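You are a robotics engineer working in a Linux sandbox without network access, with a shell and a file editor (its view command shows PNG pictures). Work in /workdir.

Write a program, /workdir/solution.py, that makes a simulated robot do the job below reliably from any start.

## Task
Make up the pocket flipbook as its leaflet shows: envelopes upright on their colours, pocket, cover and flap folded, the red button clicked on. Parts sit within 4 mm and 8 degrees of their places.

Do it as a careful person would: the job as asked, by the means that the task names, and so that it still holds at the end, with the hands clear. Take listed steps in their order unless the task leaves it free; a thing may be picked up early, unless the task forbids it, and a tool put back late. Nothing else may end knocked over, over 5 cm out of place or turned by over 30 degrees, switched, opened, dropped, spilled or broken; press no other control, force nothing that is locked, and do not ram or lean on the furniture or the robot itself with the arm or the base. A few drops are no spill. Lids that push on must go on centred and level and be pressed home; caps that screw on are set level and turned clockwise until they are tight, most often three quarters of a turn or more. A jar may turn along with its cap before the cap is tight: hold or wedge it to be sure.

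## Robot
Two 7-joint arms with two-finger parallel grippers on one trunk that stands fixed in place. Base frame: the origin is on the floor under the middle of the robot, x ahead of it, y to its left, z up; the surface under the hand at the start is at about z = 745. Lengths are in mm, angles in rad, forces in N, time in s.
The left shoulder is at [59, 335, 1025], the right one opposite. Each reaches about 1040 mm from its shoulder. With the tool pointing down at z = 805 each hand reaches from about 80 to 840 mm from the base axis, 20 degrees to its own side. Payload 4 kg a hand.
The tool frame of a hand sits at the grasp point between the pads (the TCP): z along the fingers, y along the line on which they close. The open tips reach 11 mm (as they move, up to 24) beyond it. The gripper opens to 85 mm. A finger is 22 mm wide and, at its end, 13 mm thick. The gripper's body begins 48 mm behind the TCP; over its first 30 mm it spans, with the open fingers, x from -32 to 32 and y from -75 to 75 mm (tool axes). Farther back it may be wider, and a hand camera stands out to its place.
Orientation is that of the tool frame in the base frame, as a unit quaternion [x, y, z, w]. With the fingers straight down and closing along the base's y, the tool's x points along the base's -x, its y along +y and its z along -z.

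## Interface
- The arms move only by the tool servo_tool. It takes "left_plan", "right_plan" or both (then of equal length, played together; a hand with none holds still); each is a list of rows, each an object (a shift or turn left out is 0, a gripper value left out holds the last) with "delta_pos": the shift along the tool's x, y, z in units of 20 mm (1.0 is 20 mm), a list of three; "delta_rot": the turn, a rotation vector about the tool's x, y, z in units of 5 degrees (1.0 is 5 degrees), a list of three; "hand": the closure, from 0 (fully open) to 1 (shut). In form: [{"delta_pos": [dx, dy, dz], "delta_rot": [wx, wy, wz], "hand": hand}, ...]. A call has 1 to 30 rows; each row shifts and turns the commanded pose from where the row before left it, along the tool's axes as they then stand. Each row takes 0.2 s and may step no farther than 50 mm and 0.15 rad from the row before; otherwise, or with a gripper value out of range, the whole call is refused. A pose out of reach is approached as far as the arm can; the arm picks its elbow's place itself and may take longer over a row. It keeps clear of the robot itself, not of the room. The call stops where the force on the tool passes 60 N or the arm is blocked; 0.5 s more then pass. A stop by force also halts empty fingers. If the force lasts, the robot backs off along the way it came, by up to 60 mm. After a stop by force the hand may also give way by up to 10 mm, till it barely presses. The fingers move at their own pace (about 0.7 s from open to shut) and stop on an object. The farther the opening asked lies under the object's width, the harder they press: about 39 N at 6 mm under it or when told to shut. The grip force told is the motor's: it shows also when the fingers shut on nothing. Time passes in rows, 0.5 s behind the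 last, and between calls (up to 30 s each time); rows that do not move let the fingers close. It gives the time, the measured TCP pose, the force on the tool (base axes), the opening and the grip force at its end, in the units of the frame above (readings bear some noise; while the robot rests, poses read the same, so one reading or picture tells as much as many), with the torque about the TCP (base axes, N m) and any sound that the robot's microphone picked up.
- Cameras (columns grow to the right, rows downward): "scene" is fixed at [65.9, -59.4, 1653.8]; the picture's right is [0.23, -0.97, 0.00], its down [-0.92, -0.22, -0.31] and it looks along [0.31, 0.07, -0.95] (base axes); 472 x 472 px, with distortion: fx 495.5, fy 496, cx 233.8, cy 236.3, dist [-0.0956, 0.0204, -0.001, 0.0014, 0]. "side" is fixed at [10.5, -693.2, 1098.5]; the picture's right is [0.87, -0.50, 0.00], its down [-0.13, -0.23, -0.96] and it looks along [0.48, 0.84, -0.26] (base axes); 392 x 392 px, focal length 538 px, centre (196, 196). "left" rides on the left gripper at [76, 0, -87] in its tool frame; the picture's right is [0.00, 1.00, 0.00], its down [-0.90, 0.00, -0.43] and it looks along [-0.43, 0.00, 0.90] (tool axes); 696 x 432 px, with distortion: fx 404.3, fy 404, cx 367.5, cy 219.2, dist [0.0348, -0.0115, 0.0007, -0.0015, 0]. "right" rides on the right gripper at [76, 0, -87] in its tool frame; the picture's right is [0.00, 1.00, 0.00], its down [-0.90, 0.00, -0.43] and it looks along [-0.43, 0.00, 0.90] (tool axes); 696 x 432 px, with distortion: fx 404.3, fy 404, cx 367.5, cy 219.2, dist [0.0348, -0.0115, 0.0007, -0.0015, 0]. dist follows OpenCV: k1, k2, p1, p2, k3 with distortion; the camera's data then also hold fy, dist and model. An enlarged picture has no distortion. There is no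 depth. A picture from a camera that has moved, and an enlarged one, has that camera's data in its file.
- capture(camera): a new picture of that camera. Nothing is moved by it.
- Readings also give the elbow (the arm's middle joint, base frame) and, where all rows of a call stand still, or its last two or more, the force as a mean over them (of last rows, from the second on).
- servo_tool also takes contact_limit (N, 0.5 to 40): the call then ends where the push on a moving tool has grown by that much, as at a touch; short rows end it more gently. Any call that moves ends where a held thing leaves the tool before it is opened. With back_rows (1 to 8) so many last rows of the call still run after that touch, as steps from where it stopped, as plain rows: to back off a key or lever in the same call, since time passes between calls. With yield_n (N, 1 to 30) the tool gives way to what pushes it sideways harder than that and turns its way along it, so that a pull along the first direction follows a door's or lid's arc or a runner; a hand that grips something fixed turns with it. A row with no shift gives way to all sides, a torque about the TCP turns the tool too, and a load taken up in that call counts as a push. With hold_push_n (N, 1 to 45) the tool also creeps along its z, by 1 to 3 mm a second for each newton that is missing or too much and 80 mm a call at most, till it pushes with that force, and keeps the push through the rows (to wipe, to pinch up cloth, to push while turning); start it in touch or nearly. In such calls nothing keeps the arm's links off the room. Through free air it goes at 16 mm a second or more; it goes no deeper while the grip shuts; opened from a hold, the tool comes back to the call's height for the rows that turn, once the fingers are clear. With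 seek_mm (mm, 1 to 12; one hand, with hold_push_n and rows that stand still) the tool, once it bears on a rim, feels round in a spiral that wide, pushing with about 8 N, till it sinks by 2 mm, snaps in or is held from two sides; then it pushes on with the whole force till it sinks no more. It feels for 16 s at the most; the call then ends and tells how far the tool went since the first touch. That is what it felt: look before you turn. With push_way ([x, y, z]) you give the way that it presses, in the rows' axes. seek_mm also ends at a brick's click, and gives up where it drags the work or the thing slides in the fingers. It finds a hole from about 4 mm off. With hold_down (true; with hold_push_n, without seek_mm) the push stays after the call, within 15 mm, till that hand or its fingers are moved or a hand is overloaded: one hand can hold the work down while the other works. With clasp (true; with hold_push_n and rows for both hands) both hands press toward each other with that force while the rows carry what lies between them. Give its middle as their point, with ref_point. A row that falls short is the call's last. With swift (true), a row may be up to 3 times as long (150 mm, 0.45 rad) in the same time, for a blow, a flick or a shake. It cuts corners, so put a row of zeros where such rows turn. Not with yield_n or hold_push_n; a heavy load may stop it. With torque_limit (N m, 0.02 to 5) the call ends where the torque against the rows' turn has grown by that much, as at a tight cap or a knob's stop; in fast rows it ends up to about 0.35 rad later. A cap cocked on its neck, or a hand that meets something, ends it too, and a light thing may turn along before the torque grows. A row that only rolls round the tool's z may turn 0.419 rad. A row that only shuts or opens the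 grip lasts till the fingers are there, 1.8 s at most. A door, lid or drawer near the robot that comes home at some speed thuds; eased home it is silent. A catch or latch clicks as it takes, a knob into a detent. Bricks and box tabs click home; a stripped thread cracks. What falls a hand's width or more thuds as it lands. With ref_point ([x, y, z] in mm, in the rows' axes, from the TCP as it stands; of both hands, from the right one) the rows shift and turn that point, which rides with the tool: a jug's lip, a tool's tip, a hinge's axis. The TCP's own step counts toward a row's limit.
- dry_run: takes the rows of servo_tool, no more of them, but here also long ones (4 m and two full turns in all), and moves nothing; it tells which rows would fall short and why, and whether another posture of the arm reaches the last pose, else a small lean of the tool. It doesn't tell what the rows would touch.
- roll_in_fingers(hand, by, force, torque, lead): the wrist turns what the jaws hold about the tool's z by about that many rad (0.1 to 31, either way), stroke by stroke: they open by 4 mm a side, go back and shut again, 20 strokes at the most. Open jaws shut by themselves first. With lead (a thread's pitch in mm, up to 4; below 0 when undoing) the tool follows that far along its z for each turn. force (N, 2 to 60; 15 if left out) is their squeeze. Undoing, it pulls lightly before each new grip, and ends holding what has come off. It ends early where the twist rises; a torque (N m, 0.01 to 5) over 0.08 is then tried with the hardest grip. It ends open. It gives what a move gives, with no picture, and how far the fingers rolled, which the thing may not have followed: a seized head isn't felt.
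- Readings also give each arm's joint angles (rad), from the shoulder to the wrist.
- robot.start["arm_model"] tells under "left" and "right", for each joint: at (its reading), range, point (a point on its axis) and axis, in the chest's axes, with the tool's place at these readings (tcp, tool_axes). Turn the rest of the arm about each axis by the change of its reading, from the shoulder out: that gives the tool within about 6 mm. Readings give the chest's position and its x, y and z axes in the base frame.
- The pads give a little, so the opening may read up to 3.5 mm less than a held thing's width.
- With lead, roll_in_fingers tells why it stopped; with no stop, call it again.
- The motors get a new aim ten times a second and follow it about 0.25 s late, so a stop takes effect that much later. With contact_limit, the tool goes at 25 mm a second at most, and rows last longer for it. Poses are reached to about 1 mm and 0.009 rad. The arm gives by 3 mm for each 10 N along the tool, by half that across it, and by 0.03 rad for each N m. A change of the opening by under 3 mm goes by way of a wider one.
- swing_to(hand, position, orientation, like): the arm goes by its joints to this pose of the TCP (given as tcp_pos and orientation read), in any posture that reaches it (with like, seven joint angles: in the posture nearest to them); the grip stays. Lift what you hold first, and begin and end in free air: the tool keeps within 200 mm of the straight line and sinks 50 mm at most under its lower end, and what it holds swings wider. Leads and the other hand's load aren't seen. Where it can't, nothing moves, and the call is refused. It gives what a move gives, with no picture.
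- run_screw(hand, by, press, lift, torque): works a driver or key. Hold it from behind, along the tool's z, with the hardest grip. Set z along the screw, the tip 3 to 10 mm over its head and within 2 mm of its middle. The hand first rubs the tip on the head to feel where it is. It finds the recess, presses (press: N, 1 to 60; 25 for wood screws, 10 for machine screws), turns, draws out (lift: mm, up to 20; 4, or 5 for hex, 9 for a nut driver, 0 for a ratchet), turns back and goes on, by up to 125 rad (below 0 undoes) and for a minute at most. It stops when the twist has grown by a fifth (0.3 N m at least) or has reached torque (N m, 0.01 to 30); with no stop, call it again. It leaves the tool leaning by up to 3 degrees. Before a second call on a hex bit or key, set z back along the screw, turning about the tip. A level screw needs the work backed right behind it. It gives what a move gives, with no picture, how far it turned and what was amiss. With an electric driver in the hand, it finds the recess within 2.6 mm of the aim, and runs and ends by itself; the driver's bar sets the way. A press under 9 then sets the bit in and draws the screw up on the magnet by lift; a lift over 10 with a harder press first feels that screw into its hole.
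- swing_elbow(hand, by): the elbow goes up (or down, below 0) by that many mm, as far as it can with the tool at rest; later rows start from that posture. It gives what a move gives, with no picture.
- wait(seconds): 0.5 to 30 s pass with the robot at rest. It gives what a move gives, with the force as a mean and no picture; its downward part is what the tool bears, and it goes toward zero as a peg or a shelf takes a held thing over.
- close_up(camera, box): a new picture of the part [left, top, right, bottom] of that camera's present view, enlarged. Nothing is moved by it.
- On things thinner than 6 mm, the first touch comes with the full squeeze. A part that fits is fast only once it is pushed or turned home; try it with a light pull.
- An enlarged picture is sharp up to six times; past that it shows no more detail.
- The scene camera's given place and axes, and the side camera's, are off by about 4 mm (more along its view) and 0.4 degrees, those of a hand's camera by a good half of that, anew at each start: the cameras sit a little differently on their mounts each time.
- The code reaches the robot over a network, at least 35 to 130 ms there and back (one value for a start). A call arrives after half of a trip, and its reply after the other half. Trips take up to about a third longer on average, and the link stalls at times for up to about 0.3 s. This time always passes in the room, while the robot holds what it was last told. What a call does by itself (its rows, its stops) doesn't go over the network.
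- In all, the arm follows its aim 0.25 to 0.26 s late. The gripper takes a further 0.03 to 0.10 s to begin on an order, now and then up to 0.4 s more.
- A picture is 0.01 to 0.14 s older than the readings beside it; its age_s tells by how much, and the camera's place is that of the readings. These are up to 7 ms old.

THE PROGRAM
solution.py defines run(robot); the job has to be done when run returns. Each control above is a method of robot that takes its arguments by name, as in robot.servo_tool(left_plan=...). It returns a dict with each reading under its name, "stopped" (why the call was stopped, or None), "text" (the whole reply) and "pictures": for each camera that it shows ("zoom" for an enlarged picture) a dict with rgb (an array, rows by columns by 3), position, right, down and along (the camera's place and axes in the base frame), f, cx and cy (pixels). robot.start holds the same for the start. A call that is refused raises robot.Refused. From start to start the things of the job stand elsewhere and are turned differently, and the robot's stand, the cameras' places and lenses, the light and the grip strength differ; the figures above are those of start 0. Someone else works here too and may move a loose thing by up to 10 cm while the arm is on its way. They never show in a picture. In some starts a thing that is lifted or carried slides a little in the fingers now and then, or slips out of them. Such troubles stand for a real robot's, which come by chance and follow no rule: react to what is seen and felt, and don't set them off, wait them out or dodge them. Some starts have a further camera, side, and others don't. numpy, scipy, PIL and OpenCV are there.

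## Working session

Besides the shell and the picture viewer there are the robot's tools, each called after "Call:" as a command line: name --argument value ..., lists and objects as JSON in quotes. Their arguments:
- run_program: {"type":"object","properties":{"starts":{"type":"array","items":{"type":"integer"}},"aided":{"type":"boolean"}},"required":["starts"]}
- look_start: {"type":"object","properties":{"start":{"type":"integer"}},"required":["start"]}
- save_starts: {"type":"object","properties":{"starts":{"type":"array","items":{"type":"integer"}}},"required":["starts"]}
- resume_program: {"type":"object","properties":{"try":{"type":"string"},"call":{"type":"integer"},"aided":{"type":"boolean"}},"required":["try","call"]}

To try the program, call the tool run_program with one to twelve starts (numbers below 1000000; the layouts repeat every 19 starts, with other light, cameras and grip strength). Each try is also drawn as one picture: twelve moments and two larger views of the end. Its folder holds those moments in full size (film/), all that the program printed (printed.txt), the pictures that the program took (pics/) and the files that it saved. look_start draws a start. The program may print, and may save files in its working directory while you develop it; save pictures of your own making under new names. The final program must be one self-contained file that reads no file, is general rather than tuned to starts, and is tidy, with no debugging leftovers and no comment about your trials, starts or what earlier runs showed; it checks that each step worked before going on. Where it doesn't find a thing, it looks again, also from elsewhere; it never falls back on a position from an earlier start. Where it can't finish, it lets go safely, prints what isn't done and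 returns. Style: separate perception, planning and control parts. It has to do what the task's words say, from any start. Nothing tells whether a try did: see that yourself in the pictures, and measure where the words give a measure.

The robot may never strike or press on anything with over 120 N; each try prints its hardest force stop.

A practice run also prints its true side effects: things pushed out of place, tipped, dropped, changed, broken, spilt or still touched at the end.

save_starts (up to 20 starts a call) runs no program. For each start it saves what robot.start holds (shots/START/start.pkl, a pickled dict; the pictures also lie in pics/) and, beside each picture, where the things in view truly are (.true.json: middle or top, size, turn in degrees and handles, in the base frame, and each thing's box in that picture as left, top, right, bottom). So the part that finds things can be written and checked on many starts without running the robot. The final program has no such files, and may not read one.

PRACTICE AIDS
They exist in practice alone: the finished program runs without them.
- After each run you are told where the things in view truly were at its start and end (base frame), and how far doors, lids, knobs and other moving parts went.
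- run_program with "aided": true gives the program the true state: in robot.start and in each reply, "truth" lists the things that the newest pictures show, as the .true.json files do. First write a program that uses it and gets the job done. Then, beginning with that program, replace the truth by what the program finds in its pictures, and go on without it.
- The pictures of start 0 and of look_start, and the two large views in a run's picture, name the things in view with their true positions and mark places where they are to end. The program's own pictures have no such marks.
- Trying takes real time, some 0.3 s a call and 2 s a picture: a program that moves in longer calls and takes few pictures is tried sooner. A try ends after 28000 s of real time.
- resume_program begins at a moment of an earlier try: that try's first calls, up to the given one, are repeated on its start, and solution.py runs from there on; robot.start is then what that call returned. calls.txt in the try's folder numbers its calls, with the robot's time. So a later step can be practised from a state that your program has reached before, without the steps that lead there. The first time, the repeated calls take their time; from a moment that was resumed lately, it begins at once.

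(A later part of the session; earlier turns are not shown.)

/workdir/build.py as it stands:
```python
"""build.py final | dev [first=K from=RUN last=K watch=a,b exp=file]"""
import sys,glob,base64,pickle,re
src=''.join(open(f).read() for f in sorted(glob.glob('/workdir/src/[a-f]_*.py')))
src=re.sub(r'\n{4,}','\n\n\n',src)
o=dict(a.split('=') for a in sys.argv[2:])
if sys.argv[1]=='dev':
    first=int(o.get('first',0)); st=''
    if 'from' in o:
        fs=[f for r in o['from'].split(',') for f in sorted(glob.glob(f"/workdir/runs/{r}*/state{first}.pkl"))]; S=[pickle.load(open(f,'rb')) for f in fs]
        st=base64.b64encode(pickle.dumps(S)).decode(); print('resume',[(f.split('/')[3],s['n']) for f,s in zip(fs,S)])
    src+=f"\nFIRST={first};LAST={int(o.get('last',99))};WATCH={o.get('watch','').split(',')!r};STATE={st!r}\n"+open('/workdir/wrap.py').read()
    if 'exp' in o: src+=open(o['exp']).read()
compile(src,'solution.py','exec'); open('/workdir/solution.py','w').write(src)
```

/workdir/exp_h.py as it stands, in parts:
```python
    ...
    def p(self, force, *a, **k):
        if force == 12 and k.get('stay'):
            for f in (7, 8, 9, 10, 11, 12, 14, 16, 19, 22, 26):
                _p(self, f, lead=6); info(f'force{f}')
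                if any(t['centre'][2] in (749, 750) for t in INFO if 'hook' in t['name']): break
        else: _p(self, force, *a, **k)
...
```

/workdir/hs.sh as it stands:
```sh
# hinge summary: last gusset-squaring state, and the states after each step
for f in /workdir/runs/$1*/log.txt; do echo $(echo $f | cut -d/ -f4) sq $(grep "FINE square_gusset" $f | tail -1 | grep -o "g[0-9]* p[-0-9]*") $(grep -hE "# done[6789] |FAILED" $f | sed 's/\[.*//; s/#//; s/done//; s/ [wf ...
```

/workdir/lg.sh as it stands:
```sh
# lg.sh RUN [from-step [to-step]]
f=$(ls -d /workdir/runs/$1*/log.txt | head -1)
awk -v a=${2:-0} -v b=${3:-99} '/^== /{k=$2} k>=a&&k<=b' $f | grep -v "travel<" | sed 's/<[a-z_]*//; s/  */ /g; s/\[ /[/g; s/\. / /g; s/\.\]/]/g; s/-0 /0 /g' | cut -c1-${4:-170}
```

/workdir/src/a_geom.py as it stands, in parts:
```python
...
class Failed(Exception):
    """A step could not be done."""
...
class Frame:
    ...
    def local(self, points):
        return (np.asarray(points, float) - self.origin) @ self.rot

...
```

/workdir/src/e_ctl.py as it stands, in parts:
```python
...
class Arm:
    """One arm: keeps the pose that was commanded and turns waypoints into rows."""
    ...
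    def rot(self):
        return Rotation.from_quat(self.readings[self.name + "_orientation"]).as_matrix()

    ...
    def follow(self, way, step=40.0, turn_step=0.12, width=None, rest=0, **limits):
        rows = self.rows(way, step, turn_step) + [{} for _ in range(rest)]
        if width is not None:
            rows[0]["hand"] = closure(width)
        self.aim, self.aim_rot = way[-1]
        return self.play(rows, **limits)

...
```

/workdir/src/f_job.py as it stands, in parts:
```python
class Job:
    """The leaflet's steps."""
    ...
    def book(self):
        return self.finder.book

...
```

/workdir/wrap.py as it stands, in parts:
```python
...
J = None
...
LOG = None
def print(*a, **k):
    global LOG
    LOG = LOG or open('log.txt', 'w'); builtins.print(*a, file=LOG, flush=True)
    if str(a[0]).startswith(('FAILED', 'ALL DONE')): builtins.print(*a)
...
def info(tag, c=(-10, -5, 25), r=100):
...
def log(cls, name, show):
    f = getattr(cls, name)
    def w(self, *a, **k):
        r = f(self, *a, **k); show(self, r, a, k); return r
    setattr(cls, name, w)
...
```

Call:
run_program --starts '[139,140,141,142,144,145]' --aided true

```text
start 139: the program ran to its end; ended at 513 s after 322 calls; force stops 0; side effects: none; picture: runs/082_start139/film.png
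truly, at the start (base frame, mm): scored flipbook middle [456.0, 78.0, 755.0], turned -67.0 degrees; hook-backed envelope middle [435.0, 290.0, 759.0], turned -93.0 degrees; hook-backed envelope middle [393.0, -70.0, 759.0], turned -85.0 degrees; hook-backed envelope middle [478.0, -63.0, 759.0], turned -85.0 degrees; hook-backed envelope middle [349.0, 294.0, 759.0], turned -93.0 degrees; closure button middle [369.0, -136.0, 751.0], turned 19.0 degrees; envelope rest middle [435.0, -66.0, 751.0], turned 5.0 degrees; scored flipbook closure flap middle [483.0, 13.0, 752.0], turned to 22.0 degrees (shut 90.0, open 0.0); scored flipbook wing middle [475.0, 33.0, 746.0], turned to -0.0 degrees (shut 90.0, open 0.0); scored flipbook pocket middle [388.0, 37.0, 751.0], turned to 20.0 degrees (shut 90.0, open 0.0); scored flipbook gusset middle [399.0, 54.0, 746.0], turned to -0.0 degrees (shut 90.0, open 0.0); window wall middle [519.0, 430.0, 780.0], turned -90.0 degrees; snowy roof middle [422.0, 398.0, 775.0], turned -90.0 degrees; tall fir half middle [581.0, 410.0, 797.0], turned -90.0 degrees; envelope rest middle [392.0, 292.0, 751.0], turned -3.0 degrees; gable wall middle [581.0, 494.0, 806.0], turned -90.0 degrees
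truly, at the end (base frame, mm): scored flipbook middle [457.0, 79.0, 755.0], turned -68.0 degrees; hook-backed envelope middle [476.0, 119.0, 784.0], turned 112.0 degrees; hook-backed envelope middle [419.0, 95.0, 786.0], turned 112.0 degrees; hook-backed envelope middle [486.0, 93.0, 748.0], turned -68.0 degrees; hook-backed envelope middle [428.0, 67.0, 748.0], turned -68.0 degrees; closure button middle [503.0, 200.0, 751.0], turned 19.0 degrees; snowy roof middle [422.0, 398.0, 775.0], turned -90.0 degrees; battery tea light middle [320.0, 405.0, 763.0], turned -90.0 degrees; window wall middle [519.0, 430.0, 780.0], turned -90.0 degrees; envelope rest middle [392.0, 292.0, 751.0], turned -3.0 degrees; short fir half middle [519.0, 514.0, 785.0], turned -90.0 degrees; village base middle [350.0, 630.0, 754.0], turned -90.0 degrees; gable wall middle [581.0, 494.0, 806.0], turned -90.0 degrees; door wall middle [519.0, 598.0, 796.0], turned -90.0 degrees; tall fir half middle [581.0, 410.0, 797.0], turned -90.0 degrees; window wall middle [581.0, 578.0, 790.0], turned -90.0 degrees
truly, parts that move: scored flipbook closure flap turns from 90 (shut) to 0 (open) degrees: 22 at the start, -0.2 to 22 on the way, 6.4 at the end; scored flipbook wing turns from 90 (shut) to 0 (open) degrees: -0 at the start, -2.4 to 0.6 on the way, -0.7 at the end; scored flipbook pocket turns from 90 (shut) to 0 (open) degrees: 20 at the start, 15.1 to 94.8 on the way, 49.4 at the end; scored flipbook gusset turns from 90 (shut) to 0 (open) degrees: -0 at the start, -0 to 102.3 on the way, 59.9 at the end; scored flipbook spine turns from 90 (shut) to 0 (open) degrees: -0 at the start, -3.2 to 51.2 on the way, 30.3 at the end; scored flipbook cover turns from 90 (shut) to 0 (open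) degrees: 6.9 at the start, 2.9 to 135 on the way, 88.7 at the end
FAILED the cover the cover's hole did not go on the stud

start 140: the program ran to its end; ended at 700 s after 450 calls; force stops 0; side effects: none; picture: runs/082_start140/film.png
truly, at the start (base frame, mm): scored flipbook middle [372.0, 70.0, 755.0], turned -110.0 degrees; hook-backed envelope middle [348.0, 257.0, 759.0], turned -77.0 degrees; hook-backed envelope middle [298.0, -104.0, 759.0], turned -111.0 degrees; hook-backed envelope middle [378.0, -136.0, 759.0], turned -111.0 degrees; hook-backed envelope middle [265.0, 237.0, 759.0], turned -77.0 degrees; closure button middle [504.0, -165.0, 751.0], turned -15.0 degrees; tall fir half middle [531.0, 360.0, 797.0], turned -90.0 degrees; window wall middle [469.0, 380.0, 780.0], turned -90.0 degrees; gable wall middle [531.0, 444.0, 806.0], turned -90.0 degrees; pocket flipbook leaflet middle [661.0, 51.0, 878.0], turned -89.0 degrees; short fir half middle [469.0, 464.0, 785.0], turned -90.0 degrees; snowy roof middle [372.0, 348.0, 775.0], turned -90.0 degrees; window wall middle [531.0, 528.0, 790.0], turned -90.0 degrees; envelope rest middle [338.0, -120.0, 751.0], turned -21.0 degrees; scored flipbook closure flap middle [348.0, 4.0, 752.0], turned to 22.0 degrees (shut 90.0, open 0.0); scored flipbook cover middle [404.0, 158.0, 751.0], turned to 6.9 degrees (shut 90.0, open 0.0)
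truly, at the end (base frame, mm): scored flipbook middle [372.0, 83.0, 755.0], turned -132.0 degrees; hook-backed envelope middle [411.0, 80.0, 781.0], turned 48.0 degrees; hook-backed envelope middle [366.0, 121.0, 781.0], turned 48.0 degrees; hook-backed envelope middle [395.0, 64.0, 748.0], turned -132.0 degrees; hook-backed envelope middle [349.0, 103.0, 748.0], turned -132.0 degrees; closure button middle [482.0, 119.0, 751.0], turned -14.0 degrees; snowy roof middle [372.0, 348.0, 775.0], turned -90.0 degrees; short fir half middle [469.0, 464.0, 785.0], turned -90.0 degrees; window wall middle [469.0, 380.0, 780.0], turned -90.0 degrees; battery tea light middle [270.0, 355.0, 763.0], turned -90.0 degrees; door wall middle [469.0, 548.0, 796.0], turned -90.0 degrees; gable wall middle [531.0, 444.0, 806.0], turned -90.0 degrees; village base middle [300.0, 580.0, 754.0], turned -90.0 degrees; tall fir half middle [531.0, 360.0, 797.0], turned -90.0 degrees; window wall middle [531.0, 528.0, 790.0], turned -90.0 degrees; envelope rest middle [307.0, 247.0, 751.0], turned 13.0 degrees
truly, parts that move: scored flipbook closure flap turns from 90 (shut) to 0 (open) degrees: 22 at the start, -0.3 to 137.7 on the way, 79.5 at the end; scored flipbook cover turns from 90 (shut) to 0 (open) degrees: 6.9 at the start, 2.8 to 156 on the way, 107.7 at the end; scored flipbook spine turns from 90 (shut) to 0 (open) degrees: -0 at the start, -3.2 to 37.8 on the way, 20 at the end; scored flipbook gusset turns from 90 (shut) to 0 (open) degrees: -0 at the start, -0 to 87.9 on the way, 45.9 at the end; scored flipbook pocket turns from 90 (shut) to 0 (open) degrees: 20 at the start, 18 to 112.9 on the way, 66.2 at the end; scored flipbook wing turns from 90 (shut) to 0 (open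) degrees: -0 at the start, -2.5 to 79.6 on the way, 21.9 at the end
FAILED the flap the flap's hole did not go on the stud

start 141: the program ran to its end; ended at 675 s after 373 calls; force stops 0; side effects: none; picture: runs/082_start141/film.png
truly, at the start (base frame, mm): scored flipbook middle [342.0, -61.0, 755.0], turned -105.0 degrees; hook-backed envelope middle [364.0, 118.0, 759.0], turned -103.0 degrees; hook-backed envelope middle [304.0, -247.0, 759.0], turned -89.0 degrees; hook-backed envelope middle [390.0, -245.0, 759.0], turned -89.0 degrees; hook-backed envelope middle [280.0, 137.0, 759.0], turned -103.0 degrees; closure button middle [303.0, -178.0, 751.0], turned -86.0 degrees; tall fir half middle [531.0, 260.0, 797.0], turned -90.0 degrees; pocket flipbook leaflet middle [636.0, -39.0, 878.0], turned -86.0 degrees; window wall middle [469.0, 280.0, 780.0], turned -90.0 degrees; envelope rest middle [347.0, -246.0, 751.0], turned 1.0 degrees; gable wall middle [531.0, 344.0, 806.0], turned -90.0 degrees; snowy roof middle [372.0, 248.0, 775.0], turned -90.0 degrees; scored flipbook closure flap middle [325.0, -129.0, 752.0], turned to 22.0 degrees (shut 90.0, open 0.0); scored flipbook cover middle [366.0, 29.0, 751.0], turned to 6.9 degrees (shut 90.0, open 0.0); scored flipbook wing middle [330.0, -108.0, 746.0], turned to -0.0 degrees (shut 90.0, open 0.0); short fir half middle [469.0, 364.0, 785.0], turned -90.0 degrees
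truly, at the end (base frame, mm): scored flipbook middle [379.0, -61.0, 755.0], turned -97.0 degrees; hook-backed envelope middle [410.0, -64.0, 753.0], turned 83.0 degrees; hook-backed envelope middle [348.0, -55.0, 753.0], turned 83.0 degrees; hook-backed envelope middle [410.0, -65.0, 748.0], turned -97.0 degrees; hook-backed envelope middle [350.0, -57.0, 748.0], turned -97.0 degrees; closure button middle [377.0, -80.0, 764.0], turned -43.0 degrees; door wall middle [469.0, 448.0, 796.0], turned -90.0 degrees; village base middle [300.0, 480.0, 754.0], turned -90.0 degrees; short fir half middle [469.0, 364.0, 785.0], turned -90.0 degrees; window wall middle [469.0, 532.0, 790.0], turned -90.0 degrees; window wall middle [531.0, 428.0, 790.0], turned -90.0 degrees; gable wall middle [531.0, 344.0, 806.0], turned -90.0 degrees; snowy roof middle [372.0, 248.0, 775.0], turned -90.0 degrees; window wall middle [469.0, 280.0, 780.0], turned -90.0 degrees; gable wall middle [531.0, 512.0, 796.0], turned -90.0 degrees; card holder middle [500.0, 480.0, 752.0], turned -90.0 degrees
truly, parts that move: scored flipbook closure flap turns from 90 (shut) to 0 (open) degrees: 22 at the start, -0.2 to 98.1 on the way, 93.1 at the end; scored flipbook cover turns from 90 (shut) to 0 (open) degrees: 6.9 at the start, 2.8 to 120.2 on the way, 88.8 at the end; scored flipbook wing turns from 90 (shut) to 0 (open) degrees: -0 at the start, -2.2 to 96.4 on the way, 85.9 at the end; scored flipbook spine turns from 90 (shut) to 0 (open) degrees: -0 at the start, -3.2 to 99.9 on the way, 90.9 at the end; scored flipbook gusset turns from 90 (shut) to 0 (open) degrees: -0 at the start, -0 to 89.3 on the way, 86.3 at the end; scored flipbook pocket turns from 90 (shut) to 0 (open) degrees: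 20 at the start, 15.7 to 94.2 on the way, 92.5 at the end
ALL DONE 373 674.9

start 142: the program ran to its end; ended at 578 s after 336 calls; force stops 0; side effects: none; picture: runs/082_start142/film.png
truly, at the start (base frame, mm): scored flipbook middle [387.0, 105.0, 755.0], turned -99.0 degrees; hook-backed envelope middle [418.0, 290.0, 759.0], turned -99.0 degrees; hook-backed envelope middle [325.0, -104.0, 759.0], turned -74.0 degrees; hook-backed envelope middle [408.0, -80.0, 759.0], turned -74.0 degrees; hook-backed envelope middle [333.0, 304.0, 759.0], turned -99.0 degrees; closure button middle [489.0, 64.0, 751.0], turned -100.0 degrees; tall fir half middle [581.0, 410.0, 797.0], turned -90.0 degrees; window wall middle [519.0, 430.0, 780.0], turned -90.0 degrees; snowy roof middle [422.0, 398.0, 775.0], turned -90.0 degrees; gable wall middle [581.0, 494.0, 806.0], turned -90.0 degrees; envelope rest middle [366.0, -92.0, 751.0], turned 16.0 degrees; scored flipbook closure flap middle [376.0, 35.0, 752.0], turned to 22.0 degrees (shut 90.0, open 0.0); short fir half middle [519.0, 514.0, 785.0], turned -90.0 degrees; scored flipbook wing middle [379.0, 57.0, 746.0], turned to -0.0 degrees (shut 90.0, open 0.0); envelope rest middle [376.0, 297.0, 751.0], turned -9.0 degrees; pocket flipbook leaflet middle [666.0, 77.0, 878.0], turned -85.0 degrees
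truly, at the end (base frame, mm): scored flipbook middle [381.0, 95.0, 755.0], turned -99.0 degrees; hook-backed envelope middle [413.0, 93.0, 753.0], turned 81.0 degrees; hook-backed envelope middle [352.0, 102.0, 753.0], turned 80.0 degrees; hook-backed envelope middle [413.0, 91.0, 748.0], turned -99.0 degrees; hook-backed envelope middle [352.0, 101.0, 748.0], turned -99.0 degrees; closure button middle [378.0, 77.0, 764.0], turned -124.0 degrees; snowy roof middle [422.0, 398.0, 775.0], turned -90.0 degrees; battery tea light middle [320.0, 405.0, 763.0], turned -90.0 degrees; window wall middle [519.0, 430.0, 780.0], turned -90.0 degrees; envelope rest middle [376.0, 297.0, 751.0], turned -9.0 degrees; short fir half middle [519.0, 514.0, 785.0], turned -90.0 degrees; village base middle [350.0, 630.0, 754.0], turned -90.0 degrees; gable wall middle [581.0, 494.0, 806.0], turned -90.0 degrees; door wall middle [519.0, 598.0, 796.0], turned -90.0 degrees; tall fir half middle [581.0, 410.0, 797.0], turned -90.0 degrees; window wall middle [581.0, 578.0, 790.0], turned -90.0 degrees
truly, parts that move: scored flipbook closure flap turns from 90 (shut) to 0 (open) degrees: 22 at the start, -0.1 to 97.6 on the way, 94.4 at the end; scored flipbook wing turns from 90 (shut) to 0 (open) degrees: -0 at the start, -2 to 95.2 on the way, 84.6 at the end; scored flipbook pocket turns from 90 (shut) to 0 (open) degrees: 20 at the start, 14.3 to 92.5 on the way, 90 at the end; scored flipbook cover turns from 90 (shut) to 0 (open) degrees: 6.9 at the start, 2.9 to 109.5 on the way, 83.7 at the end; scored flipbook spine turns from 90 (shut) to 0 (open) degrees: -0 at the start, -3.2 to 99.9 on the way, 96 at the end; scored flipbook gusset turns from 90 (shut) to 0 (open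) degrees: -0 at the start, -0 to 90.8 on the way, 88.8 at the end
ALL DONE 336 577.1

start 144: the program ran to its end; ended at 611 s after 327 calls; force stops 0; side effects: none; picture: runs/082_start144/film.png
truly, at the start (base frame, mm): scored flipbook middle [373.0, -65.0, 755.0], turned -92.0 degrees; hook-backed envelope middle [446.0, 160.0, 759.0], turned -91.0 degrees; hook-backed envelope middle [263.0, -203.0, 759.0], turned -93.0 degrees; hook-backed envelope middle [349.0, -208.0, 759.0], turned -93.0 degrees; hook-backed envelope middle [360.0, 161.0, 759.0], turned -91.0 degrees; closure button middle [480.0, 88.0, 751.0], turned -111.0 degrees; scored flipbook closure flap middle [370.0, -135.0, 752.0], turned to 22.0 degrees (shut 90.0, open 0.0); envelope rest middle [403.0, 161.0, 751.0], turned -1.0 degrees; scored flipbook wing middle [371.0, -113.0, 746.0], turned to -0.0 degrees (shut 90.0, open 0.0); envelope rest middle [306.0, -206.0, 751.0], turned -3.0 degrees; pocket flipbook leaflet middle [658.0, 8.0, 878.0], turned -76.0 degrees; scored flipbook cover middle [375.0, 28.0, 751.0], turned to 6.9 degrees (shut 90.0, open 0.0); tall fir half middle [531.0, 310.0, 797.0], turned -90.0 degrees; snowy roof middle [372.0, 298.0, 775.0], turned -90.0 degrees; window wall middle [469.0, 330.0, 780.0], turned -90.0 degrees; scored flipbook spine middle [374.0, -17.0, 746.0], turned to -0.0 degrees (shut 90.0, open 0.0)
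truly, at the end (base frame, mm): scored flipbook middle [371.0, -51.0, 755.0], turned -92.0 degrees; hook-backed envelope middle [403.0, -49.0, 753.0], turned 88.0 degrees; hook-backed envelope middle [341.0, -49.0, 753.0], turned 88.0 degrees; hook-backed envelope middle [403.0, -51.0, 748.0], turned -92.0 degrees; hook-backed envelope middle [342.0, -49.0, 748.0], turned -92.0 degrees; closure button middle [371.0, -70.0, 764.0], turned -68.0 degrees; door wall middle [469.0, 498.0, 796.0], turned -90.0 degrees; short fir half middle [469.0, 414.0, 785.0], turned -90.0 degrees; snowy roof middle [372.0, 298.0, 775.0], turned -90.0 degrees; village base middle [300.0, 530.0, 754.0], turned -90.0 degrees; window wall middle [469.0, 330.0, 780.0], turned -90.0 degrees; battery tea light middle [270.0, 305.0, 763.0], turned -90.0 degrees; gable wall middle [531.0, 394.0, 806.0], turned -90.0 degrees; window wall middle [469.0, 582.0, 790.0], turned -90.0 degrees; window wall middle [531.0, 478.0, 790.0], turned -90.0 degrees; tall fir half middle [531.0, 310.0, 797.0], turned -90.0 degrees
truly, parts that move: scored flipbook closure flap turns from 90 (shut) to 0 (open) degrees: 22 at the start, -0.2 to 95.4 on the way, 92.7 at the end; scored flipbook wing turns from 90 (shut) to 0 (open) degrees: -0 at the start, -2 to 95.1 on the way, 86.4 at the end; scored flipbook cover turns from 90 (shut) to 0 (open) degrees: 6.9 at the start, 2.8 to 110.6 on the way, 83 at the end; scored flipbook spine turns from 90 (shut) to 0 (open) degrees: -0 at the start, -3.2 to 99.9 on the way, 96.6 at the end; scored flipbook gusset turns from 90 (shut) to 0 (open) degrees: -0 at the start, -0 to 92.8 on the way, 90.1 at the end; scored flipbook pocket turns from 90 (shut) to 0 (open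) degrees: 20 at the start, 14.4 to 93.7 on the way, 88.8 at the end
ALL DONE 327 611.0

start 145: the program ran to its end; ended at 615 s after 337 calls; force stops 0; side effects: none; picture: runs/082_start145/film.png
truly, at the start (base frame, mm): scored flipbook middle [481.0, -29.0, 755.0], turned -109.0 degrees; hook-backed envelope middle [483.0, 156.0, 759.0], turned -87.0 degrees; hook-backed envelope middle [431.0, -257.0, 759.0], turned -75.0 degrees; hook-backed envelope middle [514.0, -235.0, 759.0], turned -75.0 degrees; hook-backed envelope middle [397.0, 151.0, 759.0], turned -87.0 degrees; closure button middle [338.0, 53.0, 751.0], turned -123.0 degrees; scored flipbook cover middle [511.0, 60.0, 751.0], turned to 6.9 degrees (shut 90.0, open 0.0); snowy roof middle [472.0, 248.0, 775.0], turned -90.0 degrees; envelope rest middle [440.0, 153.0, 751.0], turned 3.0 degrees; window wall middle [569.0, 280.0, 780.0], turned -90.0 degrees; tall fir half middle [631.0, 260.0, 797.0], turned -90.0 degrees; scored flipbook spine middle [496.0, 16.0, 746.0], turned to -0.0 degrees (shut 90.0, open 0.0); pocket flipbook leaflet middle [722.0, -27.0, 878.0], turned -99.0 degrees; envelope rest middle [472.0, -246.0, 751.0], turned 15.0 degrees; scored flipbook gusset middle [422.0, -9.0, 746.0], turned to -0.0 degrees (shut 90.0, open 0.0); scored flipbook pocket middle [403.0, -14.0, 751.0], turned to 20.0 degrees (shut 90.0, open 0.0)
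truly, at the end (base frame, mm): scored flipbook middle [479.0, -34.0, 755.0], turned -109.0 degrees; hook-backed envelope middle [509.0, -44.0, 753.0], turned 71.0 degrees; hook-backed envelope middle [450.0, -24.0, 753.0], turned 71.0 degrees; hook-backed envelope middle [509.0, -44.0, 748.0], turned -109.0 degrees; hook-backed envelope middle [451.0, -23.0, 748.0], turned -106.0 degrees; closure button middle [473.0, -52.0, 764.0], turned 143.0 degrees; village base middle [400.0, 480.0, 754.0], turned -90.0 degrees; battery tea light middle [370.0, 255.0, 763.0], turned -90.0 degrees; door wall middle [569.0, 448.0, 796.0], turned -90.0 degrees; snowy roof middle [472.0, 248.0, 775.0], turned -90.0 degrees; short fir half middle [569.0, 364.0, 785.0], turned -90.0 degrees; window wall middle [569.0, 532.0, 790.0], turned -90.0 degrees; envelope rest middle [472.0, -246.0, 751.0], turned 15.0 degrees; window wall middle [569.0, 280.0, 780.0], turned -90.0 degrees; window wall middle [631.0, 428.0, 790.0], turned -90.0 degrees; gable wall middle [631.0, 344.0, 806.0], turned -90.0 degrees
truly, parts that move: scored flipbook cover turns from 90 (shut) to 0 (open) degrees: 6.9 at the start, 2.8 to 101 on the way, 80.9 at the end; scored flipbook spine turns from 90 (shut) to 0 (open) degrees: -0 at the start, -3.1 to 99.9 on the way, 98.7 at the end; scored flipbook gusset turns from 90 (shut) to 0 (open) degrees: -0 at the start, -0 to 93.1 on the way, 91.5 at the end; scored flipbook pocket turns from 90 (shut) to 0 (open) degrees: 20 at the start, 13.3 to 92 on the way, 87.3 at the end; scored flipbook closure flap turns from 90 (shut) to 0 (open) degrees: 22 at the start, -0.1 to 96.6 on the way, 93.9 at the end; scored flipbook wing turns from 90 (shut) to 0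 (open) degrees: -0 at the start, -2.4 to 95.1 on the way, 85.1 at the end
ALL DONE 337 614.3
```

```bash
cd /workdir && sh hs.sh 082
```

```text
082_start139 sq g92 p15 6 g95 p86 FAILED the cover the cover's hole did not go on the stud
082_start140 sq g88 p18 6 g83 p98 7 g66 p109 s12 c154 f-0 FAILED the flap the flap's hole did not go on the stud
082_start141 sq g89 p16 6 g89 p92 7 g86 p93 s98 c82 f-0 8 g86 p93 s99 c81 w83 f98 9 g86 p93 s98 c83 w84 f97
082_start142 sq g90 p14 6 g90 p91 7 g89 p91 s98 c82 f-0 8 g89 p91 s100 c80 w84 f97 9 g89 p91 s99 c81 w84 f97
082_start144 sq g91 p14 6 g90 p91 7 g90 p90 s100 c81 f-0 8 g90 p90 s100 c80 w86 f95 9 g90 p90 s99 c81 w86 f95
082_start145 sq g92 p13 6 g92 p89 7 g92 p88 s99 c81 f-0 8 g92 p88 s100 c80 w85 f96 9 g92 p88 s100 c81 w85 f96
```

```bash
cd /workdir && sh lg.sh 082_start139 7 7 | cut -c1-165 | head -36; echo; sh lg.sh 082_start140 7 7 | cut -c1-165 | head -40; echo; sh lg.sh 082_start141 7 7 | cut -c1-165 | head -22
```

```text
== 7 the cover @call 221 t=376
 225 crease l touch True [-108.9 30.7 5.7] F [1 0 0] w64.2/0
 226 crease l press [-102 31.6 5.3] F [-7 2 1] w65.2/5
 227 crease l press [-35.7 30.8 78.7] F [-1 -1 -1] w63.8/0
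 229 pinch_cover l follow False [-119.7 31.5 20.9] F [-1 1 1] w50.0/0
 230 pinch_cover l follow False [-54.9 32.2 56.5] F [1 0 0] w50.0/0
 231 pinch_cover l grip [-54.3 32.3 53.7] F [-1 -1 -1] w4.1/44
 232 fold_cover l follow False [-41.9 31.8 56.2] F [0 5 1] w4.1/44
 235 hold r touch True [52.5 -38 3 ] F [0 0 1] w0.2/36
 236 hold r press [51.9 -37.5 1.8] F [2 -2 14] w0.2/34
 237 fold_cover l grip [-41 29.6 58 ] F [1 1 -0] w39.4/0
 239 fold_cover l follow False [-64.7 41.2 58.9] F [0 -1 -1] w0.0/35
 240 fold_cover l follow False [-7.8 42.2 21.8] F [0 0 0] w0.0/35
 242 fold_cover r follow False [74.6 21.8 13.7] F [0 0 -0] w0.2/36
 243 hold r touch True [74 22.3 2.7] F [0 0 0] w0.2/35
 244 hold r press [74.2 22.3 1.6] F [1 -4 15] w0.2/34
 FINE land l [-12.77, 41.23, 13.78] other [78.94, 18.21] F [-0.2, -0.0, 1.7] # fine g85 p80 s41 c128 w0 f0 [7.2 -3.8 0 ] 0.1 0 (r38.9 v32.9 n1.7 t0) (r42.0 v-29.2 n1
 247 land l follow True [-12.8 41.2 13.8] F [0 0 2] w0.0/35
 FINE land l [-12.68, 41.2, 12.68] other [78.85, 18.25] F [-1.4, -1.6, 6.5] # fine g85 p80 s40 c129 w0 f0 [7.2 -3.8 0 ] 0.1 0 (r39.1 v32.9 n1.6 t0) (r42.2 v-29.2 n1.
 250 land l press [-12.7 41.2 12.7] F [-1 -2 6] w0.0/35
 FINE land l [-12.6, 41.38, 12.38] other [78.89, 18.34] F [-5.1, -1.5, 8.5] # fine g86 p80 s39 c130 w0 f0 [7.2 -3.8 0 ] 0.1 0 (r39.2 v32.9 n1.6 t0) (r42.3 v-29.2 n1.
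 253 land l press [-12.6 41.4 12.4] F [-5 -2 8] w0.0/35
 FINE land l [-10.33, 41.62, 13.08] other [78.89, 18.34] F [-6.5, -0.1, 7.0] # fine g86 p80 s41 c128 w0 f0 [7.2 -3.8 0 ] 0.1 0 (r38.9 v32.9 n1.7 t0) (r42.0 v-29.2 n1
 256 land l press [-10.3 41.6 13.1] F [-7 0 7] w0.0/36
 FINE land l [-7.3, 41.86, 13.88] other [78.89, 18.34] F [-5.4, 0.8, 6.4] # fine g86 p78 s44 c125 w0 f0 [7.2 -3.8 0 ] 0.1 0 (r39.5 v32.5 n2.0 t-0) (r41.7 v-29.2 n1.4
 259 land l press [-7.3 41.9 13.9] F [-5 1 6] w0.0/36
 FINE land l [-7.08, 41.87, 13.78] other [78.89, 18.34] F [-7.6, 0.4, 7.3] # fine g86 p78 s46 c124 w0 f0 [7.2 -3.8 0 ] 0.1 0 (r39.3 v32.5 n2.0 t-0) (r41.5 v-29.2 n1.
 262 land l press [-7.1 41.9 13.8] F [-8 0 7] w0.0/36
 FINE land l [-3.99, 41.22, 14.68] other [78.89, 18.34] F [-6.1, 0.9, 6.8] # fine g86 p77 s49 c120 w0 f0 [6.3 -3.4 0 ] 0.1 0 (r40.3 v33.1 n1.4 t0) (r41.9 v-29.6 n1.7
 265 land l press [-4 41.2 14.7] F [-6 1 7] w0.0/35
 FINE land l [-14.8, 41.33, 18.98] other [78.93, 18.44] F [0.3, 0.6, 0.7] # fine g75 p63 s38 c120 w0 f0 [6.3 -3.4 0 ] 0.1 0 (r40.1 v33.3 n1.8 t-0) (r42.9 v-29.7 n1.8
 FINE land l [-12.9, 41.06, 13.37] other [78.93, 18.44] F [-0.7, 1.2, 1.9] # fine g83 p82 s40 c129 w0 f0 [6.3 -3.4 0 ] 0.1 0 (r40.0 v32.5 n1.8 t0) (r42.2 v-29.2 n1.2
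 271 land l follow True [-12.9 41.1 13.4] F [-1 1 2] w0.0/35
 FINE land l [-12.92, 41.41, 12.48] other [78.93, 18.44] F [-1.7, -2.1, 7.2] # fine g84 p82 s38 c130 w0 f0 [6.3 -3.4 0 ] 0.1 0 (r40.2 v32.5 n1.8 t0) (r42.4 v-29.2 n1
 274 land l press [-12.9 41.4 12.5] F [-2 -2 7] w0.0/36
 FINE land l [-12.92, 41.41, 12.28] other [78.93, 18.44] F [-5.3, -0.2, 7.2] # fine g85 p82 s37 c131 w0 f0 [6.3 -3.4 0 ] 0.1 0 (r40.3 v32.5 n1.7 t0) (r42.3 v-29.2 n2

== 7 the cover @call 213 t=375
 217 crease l touch True [-109.8 29.9 5.5] F [0 0 1] w64.0/0
 218 crease l press [-101 29.6 5.4] F [-3 1 2] w65.5/2
 219 crease l press [-34.5 29.8 77.3] F [0 -1 -1] w64.6/1
 221 pinch_cover l follow False [-120.4 29.4 20.6] F [0 -1 0] w50.3/0
 222 pinch_cover l follow False [-53.7 31.3 57.1] F [0 -1 0] w50.3/1
 223 pinch_cover l grip [-53.2 30.9 54 ] F [-1 0 -1] w4.0/24
 224 fold_cover l follow False [-41.5 29.9 55.4] F [-2 1 2] w4.0/25
 227 hold r touch True [50.4 -36.6 2.7] F [0 0 2] w0.0/21
 228 hold r press [51.1 -36.7 1.6] F [1 0 14] w0.0/14
 229 fold_cover l grip [-40.1 29.8 56.9] F [0 -1 -1] w39.9/0
 231 fold_cover l follow False [-62.1 40.5 58.8] F [0 0 -0] w0.0/19
 232 fold_cover l follow False [-8.4 42.4 20.4] F [0 0 -0] w0.0/20
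 234 fold_cover r follow False [74.5 23.8 14.8] F [0 0 0] w0.0/20
 235 hold r touch True [73.4 23.4 2.8] F [0 0 1] w0.0/19
 236 hold r press [73.1 23.5 1.5] F [5 -1 16] w0.0/15
 FINE land l [-14.34, 42.6, 12.59] other [77.82, 19.36] F [-1.2, 0.3, 1.1] # fine g67 p102 s24 c143 w0 f0 [4.5 -1.7 0 ] 0.0 0 (r41.1 v31.4 n2.1 t-0) (r43.0 v-28.7 n1
 239 land l follow True [-14.3 42.6 12.6] F [-1 0 1] w0.0/19
 FINE land l [-14.57, 42.77, 11.18] other [77.82, 19.36] F [-3.4, -2.1, 5.9] # fine g67 p106 s17 c150 w0 f0 [4.5 -1.7 0 ] 0.0 0 (r41.7 v31.4 n1.6 t0) (r42.4 v-29.1 n
 242 land l press [-14.6 42.8 11.2] F [-3 -2 6] w0.0/20
 FINE rub l [-13.88, 42.91, 10.98] other [77.82, 19.36] F [-7.8, -0.4, 7.5] # fine g67 p108 s13 c153 w0 f0 [4.5 -1.7 0 ] 0.0 0 (r42.0 v31.4 n1.5 t-0) (r42.6 v-29.1 n
 245 rub l press [-13.9 42.9 11 ] F [-8 0 8] w0.0/19
 FINE rub l [-11.18, 43.69, 11.18] other [77.73, 19.33] F [-7.3, 0.7, 8.1] # fine g67 p108 s13 c153 w0 f0 [4.5 -1.7 0 ] 0.0 0 (r42.0 v31.4 n1.5 t-0) (r42.6 v-29.1 n1
 248 rub l press [-11.2 43.7 11.2] F [-7 1 8] w0.0/19
 FINE rub l [-10.77, 43.73, 11.58] other [77.73, 19.33] F [-5.3, 0.3, 6.4] # fine g67 p108 s13 c153 w0 f0 [4.5 -1.7 0 ] 0.0 0 (r42.0 v31.4 n1.5 t-0) (r42.6 v-29.1 n1
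 251 rub l press [-10.8 43.7 11.6] F [-5 0 6] w0.0/19
 FINE rub l [-10.96, 43.66, 11.38] other [77.73, 19.33] F [-1.4, 0.4, 6.9] # fine g67 p108 s12 c154 w0 f0 [4.5 -1.7 0 ] 0.0 0 (r42.0 v31.4 n1.4 t-0) (r41.8 v31.4 n2.
 254 rub l press [-11 43.7 11.4] F [-1 0 7] w0.0/19
 FINE rub l [-11.05, 43.63, 11.38] other [77.73, 19.33] F [0.5, 1.8, 7.4] # fine g67 p108 s12 c154 w0 f0 [4.1 -0.7 0 ] 0.0 0 (r42.1 v30.4 n2.5 t-0) (r43.1 v-30.0 n1.
 257 rub l press [-11.1 43.6 11.4] F [1 2 7] w0.0/19
 258 fold_cover l press [-11.1 43.6 11.2] F [1 0 9] w0.0/19
 # done7 g66 p109 s12 c154 w0 f0 [4.5 -1.7 0 ] 0.0 0 (r41.8 v31.4 n2.4 t-0) (r42.7 v-29.1 n1.6 t-0)

== 7 the cover @call 230 t=462
 234 crease l touch True [-108.2 28.8 5.6] F [-1 0 0] w64.0/0
 235 crease l press [-101.5 30.1 5.2] F [-6 0 1] w65.6/4
 236 crease l press [-37.4 29.7 77.6] F [0 0 -1] w64.1/0
 238 pinch_cover l follow False [-119.7 29.6 19.2] F [0 0 1] w50.4/0
 239 pinch_cover l follow False [-54.9 29.1 56.6] F [-1 0 -0] w50.4/0
 240 pinch_cover l grip [-54.4 27.9 52.7] F [-1 -1 -1] w3.9/22
 241 fold_cover l follow False [-40.1 28.8 56.8] F [-2 -5 1] w3.9/22
 244 hold r touch True [50.7 -37.5 2.8] F [1 1 -0] w0.1/17
 245 hold r press [50.7 -37.7 1.5] F [1 1 12] w0.1/17
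 246 fold_cover l grip [-40.3 30.8 58.2] F [0 0 0] w39.9/0
 248 fold_cover l follow False [-62.5 42.5 60.6] F [0 0 0] w0.2/17
 249 fold_cover l follow False [-7.8 42.2 20.9] F [-1 -1 1] w0.2/17
 251 fold_cover r follow False [73.1 21.8 15 ] F [0 0 -1] w0.1/17
 252 hold r touch True [72.3 22.7 2.6] F [1 1 2] w0.1/17
 253 hold r press [72.2 22.6 1.5] F [3 0 15] w0.1/12
 FINE land l [-14.12, 42.66, 14.34] other [76.97, 18.57] F [0.0, -0.2, 1.0] # fine g77 p86 s50 c119 w0 f0 [4.1 1.9 0 ] 0.8 0 (r41.6 v31.4 n1.7 t0) (r40.2 v-32.1 n1.4
 256 land l follow True [-14.1 42.7 14.3] F [0 0 1] w0.2/17
 FINE land l [-13.97, 42.56, 13.48] other [76.97, 18.57] F [-1.8, -0.5, 7.0] # fine g77 p86 s50 c120 w0 f0 [4.1 1.9 0 ] 0.8 0 (r41.7 v31.4 n1.7 t0) (r40.2 v-31.1 n1.
 259 land l press [-14 42.6 13.5] F [-2 -1 7] w0.2/16
 FINE land l [-13.88, 42.67, 13.38] other [76.97, 18.57] F [-4.1, 0.1, 6.0] # fine g77 p86 s50 c120 w0 f0 [4.1 1.9 0 ] 0.8 0 (r41.7 v31.4 n1.7 t0) (r40.3 v-31.1 n1.4
 262 land l press [-13.9 42.7 13.4] F [-4 0 6] w0.2/16
```

```bash
cd /workdir && for r in 082_start139 082_start140 082_start141 082_start145; do sh lg.sh $r 6 7 | grep -v FINE | grep -A9 "sweep_pocket r follow" | tail -10 | cut -c1-130; echo; done; for f in runs/07[89]*/log.txt runs/08*/log.txt; do echo $(echo $f | cut -d/ -f2) $(grep -m1 "# done6" $f | cut -d' ' -f6,7,12-20 | sed 's/(.*//') "|" $(grep -m1 -A3 "^== 7" $f | grep "crease l press" | head -1 | sed 's/.*press//') "|" $(grep -m1 "fold_cover.* l follow" $f | sed 's/.*False//; s/w.*//') "|" $(grep -m1 "land<fold_cover l follow\|land.*l follow" $f | sed 's/.*True//; s/F.*//') $(grep -m1 "# done7" $f | sed 's/.*w-*0 f-*0//; s/(.*//'); done | sed 's/  */ /g'
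```

```text
 211 sweep_pocket r follow False [29.4 -28.8 17.2] F [0 0 -0] w0.2/35
 212 hold r touch True [29 -28 6.6] F [-1 0 1] w0.2/35
 213 hold r press [29.2 -28 5.5] F [3 -3 21] w0.2/34
 219 book True (456.7,87.1,-67.1,h0) 4.5 err [-0.7 0.6] 0.1 z8 t0
 shows_pocket_folded True
 # done6 g95 p86 s0 c4 w0 f22 [-0.7 0.6 0 ] 0.1 0 (r40.2 v32.4 n2.3 t-0) (r42.6 v-29.6 n2.2 t-0)
== 7 the cover @call 221 t=376
 225 crease l touch True [-108.9 30.7 5.7] F [1 0 0] w64.2/0
 226 crease l press [-102 31.6 5.3] F [-7 2 1] w65.2/5
 227 crease l press [-35.7 30.8 78.7] F [-1 -1 -1] w63.8/0

 204 sweep_pocket r follow False [29.4 -27.2 16.6] F [0 -1 -0] w0.0/20
 205 hold r touch True [29.5 -27.9 6.8] F [0 1 1] w0.0/20
 206 hold r press [29.9 -28.2 5.4] F [6 0 23] w0.0/15
 211 book True (373.1,69.6,-110.0,h0) 5.0 err [0.3 1.1] 0.0 z8 t0
 shows_pocket_folded True
 # done6 g83 p98 s0 c4 w0 f22 [0.3 1.1 0 ] 0.0 0 (r41.8 v31.0 n2.1 t0) (r43.0 v-30.1 n2.1 t0)
== 7 the cover @call 213 t=375
 217 crease l touch True [-109.8 29.9 5.5] F [0 0 1] w64.0/0
 218 crease l press [-101 29.6 5.4] F [-3 1 2] w65.5/2
 219 crease l press [-34.5 29.8 77.3] F [0 -1 -1] w64.6/1

 221 sweep_pocket r follow False [28.7 -30.4 17 ] F [-1 -1 0] w0.1/17
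 222 hold r touch True [28.7 -29.8 6.8] F [0 0 1] w0.1/17
 223 hold r press [28.8 -29.9 5.4] F [5 -1 24] w0.1/12
 228 book True (377.6,-56.7,-96.8,h0) 5.0 err [0.3 0.4] -0.2 z8 t0
 shows_pocket_folded True
 # done6 g89 p92 s0 c4 w1 f22 [0.3 0.4 0 ] -0.2 0 (r43.2 v31.7 n2.0 t0) (r41.4 v-31.6 n2.2 t0)
== 7 the cover @call 230 t=462
 234 crease l touch True [-108.2 28.8 5.6] F [-1 0 0] w64.0/0
 235 crease l press [-101.5 30.1 5.2] F [-6 0 1] w65.6/4
 236 crease l press [-37.4 29.7 77.6] F [0 0 -1] w64.1/0

 196 sweep_pocket r follow False [27 -29.8 16 ] F [-1 0 1] w0.2/18
 197 hold r touch True [27.7 -28.8 6.6] F [1 0 2] w0.2/18
 198 hold r press [27.7 -28.8 5.5] F [6 0 22] w0.2/13
 204 book True (483.5,-29.8,-108.6,h0) 5.1 err [0 0.5] 0.6 z8 t0
 shows_pocket_folded True
 # done6 g92 p89 s0 c4 w1 f22 [0 0.5 0 ] 0.6 0 (r41.0 v32.0 n2.1 t0) (r42.8 v-30.6 n2.0 t0)
== 7 the cover @call 206 t=397
 210 crease l touch True [-108.9 29.3 5.6] F [0 0 1] w64.6/0
 211 crease l press [-101.4 29.8 5.3] F [-4 0 2] w65.7/3
 212 crease l press [-36 29.4 77.2] F [0 0 -1] w64.5/0

078_start100 g81 p100 [ 1.3 -1. 0. ] -0.4 0 | | [-121.9 30.1 20.5] F [ 0. -1. -1.] | [-14.1 42. 15.3] [ 3.4 -1.8 -1. ] 0.6 0
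078_start104 g87 p94 [ 0.1 -1. 0. ] 0.2 0 | | [-120.5 29.3 20.6] F [0. 0. 0.] | [-12.8 41.2 14.9] [ 5.5 -3.3 -1. ] 0.2 0
078_start105 | | |
078_start106 g85 p96 [-1.1 0.8 0. ] 0.1 0 | | [-120. 29.5 20.5] F [-1. -1. 0.] | [-12.5 41.2 11. ] [ 3.9 -1. -1. ] 0.1 0
078_start107 g82 p99 [0.3 0.7 0. ] -0.2 0 | | [-121.1 29.4 20.4] F [ 1. 0. -0.] | [-12.4 41.9 11.1] [ 4.1 -1.2 -1. ] 0.8 0
078_start108 g78 p103 [-0.6 -0.1 0. ] 0.4 0 | | [-119.8 29.4 21.2] F [ 0. 0. -0.] | [-13.2 41.2 11. ] [ 2.4 -0.9 -1. ] 0.4 0
078_start109 g87 p94 [0.8 0.7 0. ] -0.0 0 | | [-120.4 29.7 20.5] F [ 0. 2. -0.] | [-13.2 41.8 15.4] [ 2.8 0.5 -1. ] -0.0 0
078_start97 g82 p100 [ 0.9 -0.4 0. ] -0.4 0 | | [-120.2 30.3 20.6] F [-0. 0. 0.] | [-13.8 42. 15.2] [ 1.9 -0.3 -1. ] -0.4 0
078_start98 g93 p88 [-0.2 0.1 0. ] 0.2 0 | | [-120.8 28.5 20.4] F [ 1. -0. 0.] | [-13.6 40.4 11.2] [ 4.8 -0.4 -1. ] 0.2 0
078_start99 g76 p105 [-0.7 1.2 0. ] -0.2 0 | | [-120.6 29.5 20.9] F [-0. 0. -0.] | [-12.5 41.7 11. ] [ 4.1 -0.2 -1. ] 0.8 0
079_start111 | | |
079_start112 g74 p106 [0.2 0.1 0. ] -0.6 0 | | [-120.4 29.9 20.8] F [-0. -0. -0.] | [-13. 42.2 15. ] [ 4.6 -0.9 -1. ] 0.4 0
079_start116 g80 p101 [ 0.3 -0.5 0. ] -0.1 0 | | [-122.3 29. 19.6] F [-1. -1. 0.] | [-13.2 42.8 15. ] [ 3.4 -1.3 -1. ] -0.1 0
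079_start117 g87 p94 [-0.2 0.7 0. ] -0.1 0 | | [-121.4 29.7 21.3] F [-0. -0. 0.] | [-12.8 42.7 15.2] [2.8 1.5 0. ] -0.1 0
079_start124 g92 p89 [ 0.1 -0.5 0. ] 0.0 0 | | [-119.9 28.7 19.6] F [ 0. -0. 0.] | [-13.4 43.1 15. ] [ 5.1 -1.5 -1. ] 1.0 0
079_start125 g89 p92 [0.2 0.7 0. ] -0.1 0 | | [-121.6 30.7 20.2] F [-0. -0. 0.] | [-12.8 40.8 15.2] [ 4.3 -2.2 0. ] -0.1 0
080_start131 g103 p78 [ 0.2 -0.5 0. ] 0.3 0 | | [-121.2 28.5 20.7] F [0. 1. 0.] | [-12.3 42.3 15.3] [ 4.3 -0.5 -1. ] 0.3 0
080_start135 g97 p84 [-0.2 -0.1 0. ] 0.3 0 | | [-120.6 28.2 21.1] F [-0. -1. 0.] | [-14.1 42.5 15.4] [ 1.8 0.1 -1. ] 0.3 0
080_start136 g116 p64 [-0.5 0.4 0. ] 0.5 0 | | [-121.6 29.4 20. ] F [ 1. -0. -0.] | [-13.6 43.1 15.1] [ 3.5 0. -1. ] -0.5 0
080_start143 g116 p64 [0.7 0.5 0. ] -0.6 0 | | [-120.5 29.8 22. ] F [ 0. -0. -0.] | [-14.2 41.8 14.7] [ 4.4 -1. -1. ] 0.4 0
081_start133 g99 p82 [ 0.2 -0.5 0. ] -0.3 0 | | [-119.4 29.7 21. ] F [0. 0. 0.] | [-13.4 41.9 15.2] [ 2.2 -1. -1. ] 0.7 0
081_start134 g96 p85 [0.4 0.2 0. ] 0.4 0 | | [-120.4 28.1 20.3] F [-0. -1. -0.] | [-14.9 41.3 14.4] [ 3.4 -0.1 -1. ] 0.4 0
081_start137 g100 p81 [-0.5 0.5 0. ] 0.5 0 | | [-119.3 29.1 20.2] F [0. 0. 0.] | [-11.8 41.7 15.7] [ 3. -0.3 -1. ] -0.5 0
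081_start138 g98 p83 [0.8 0. 0. ] -0.1 0 | | [-121.8 29.3 21.4] F [ 0. -0. -1.] | [-13.1 41. 14.7] [ 3.7 0.3 -1. ] -0.1 0
082_start139 g95 p86 [-0.7 0.6 0. ] 0.1 0 | | [-119.7 31.5 20.9] F [-1. 1. 1.] | [-12.8 41.2 13.8]
082_start140 g83 p98 [0.3 1.1 0. ] 0.0 0 | | [-120.4 29.4 20.6] F [ 0. -1. 0.] | [-14.3 42.6 12.6] [ 4.5 -1.7 0. ] 0.0 0
082_start141 g89 p92 [0.3 0.4 0. ] -0.2 0 | | [-119.7 29.6 19.2] F [ 0. -0. 1.] | [-14.1 42.7 14.3] [ 4.1 1.9 -1. ] -0.2 0
082_start142 g90 p91 [-0.1 0.4 0. ] -0.2 0 | | [-121.1 28.8 20.4] F [-1. 0. 0.] | [-13.5 41.7 14.9] [ 3.9 1. -1. ] 0.8 0
082_start144 g90 p91 [-0.1 0.7 0. ] -0.1 0 | | [-120.5 29. 20.9] F [-0. 0. 0.] | [-13.8 42.8 15.1] [ 3. -0.2 -1. ] 0.9 0
082_start145 g92 p89 [0. 0.5 0. ] 0.6 0 | | [-120.9 29.7 19.8] F [0. 1. 0.] | [-14.1 42.7 15.1] [ 4.4 -0.1 -1. ] 0.6 0
```

```bash
cd /workdir
cat > exp_sp.py <<'E'

import sys
def spine_line(tag):
    l, r = J.left, J.right
    builtins.print('  SP', tag, np.round(J.book.local(l.pos + l.rot @ [0, 0, 24]), 1).tolist(), 'ang', round(float(np.degrees(np.arctan2(-l.rot[2, 2], l.rot[:, 2] @ J.book.u))), 1), 'aim', np.round(J.book.local(l.aim + l.aim_rot @ [0, 0, 24]), 1).tolist(),
                   'R', np.round(J.book.local(r.tip), 1).tolist(), 'F', np.round(l.force @ J.book.rot, 1).tolist(), 'T', round(float(l.torque @ J.book.v), 2), end=' ', file=LOG); info('sp', r=60)
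_f = Arm.follow
def f(self, way, **k):
    if self.name == 'left' and 3 < self.width < 6 and k.get('width') is None and sys._getframe(1).f_code.co_name in ('fold_cover', 'bend_spine', 'go'):
        if len(way) > 1: spine_line('start')
        for part in way:
            r = _f(self, [part], **k); spine_line('step')
        return r
    return _f(self, way, **k)
Arm.follow = f
_land = Job.land
def land(self, arm, fold, way, *a):
    arm.follow(way, step=2.5, contact_limit=3); spine_line('land'); raise Failed('stop')
Job.land = land
Job.let_go = lambda self: None
E
cat > sp.sh <<'E'
for f in /workdir/runs/$1*/log.txt; do echo $f | cut -d/ -f4; grep -E " SP " $f | sed 's/  */ /g; s/ (r.*//; s/, /,/g; s/ SP//; s/# sp g[0-9]* p[0-9]*//; s/ w-*[0-9]* f-*[0-9]*//'; done
E
python build.py dev first=7 from=082 exp=exp_sp.py
```

```text
resume [('082_start139', 221), ('082_start140', 213), ('082_start141', 230), ('082_start142', 203), ('082_start144', 191), ('082_start145', 206)]
```

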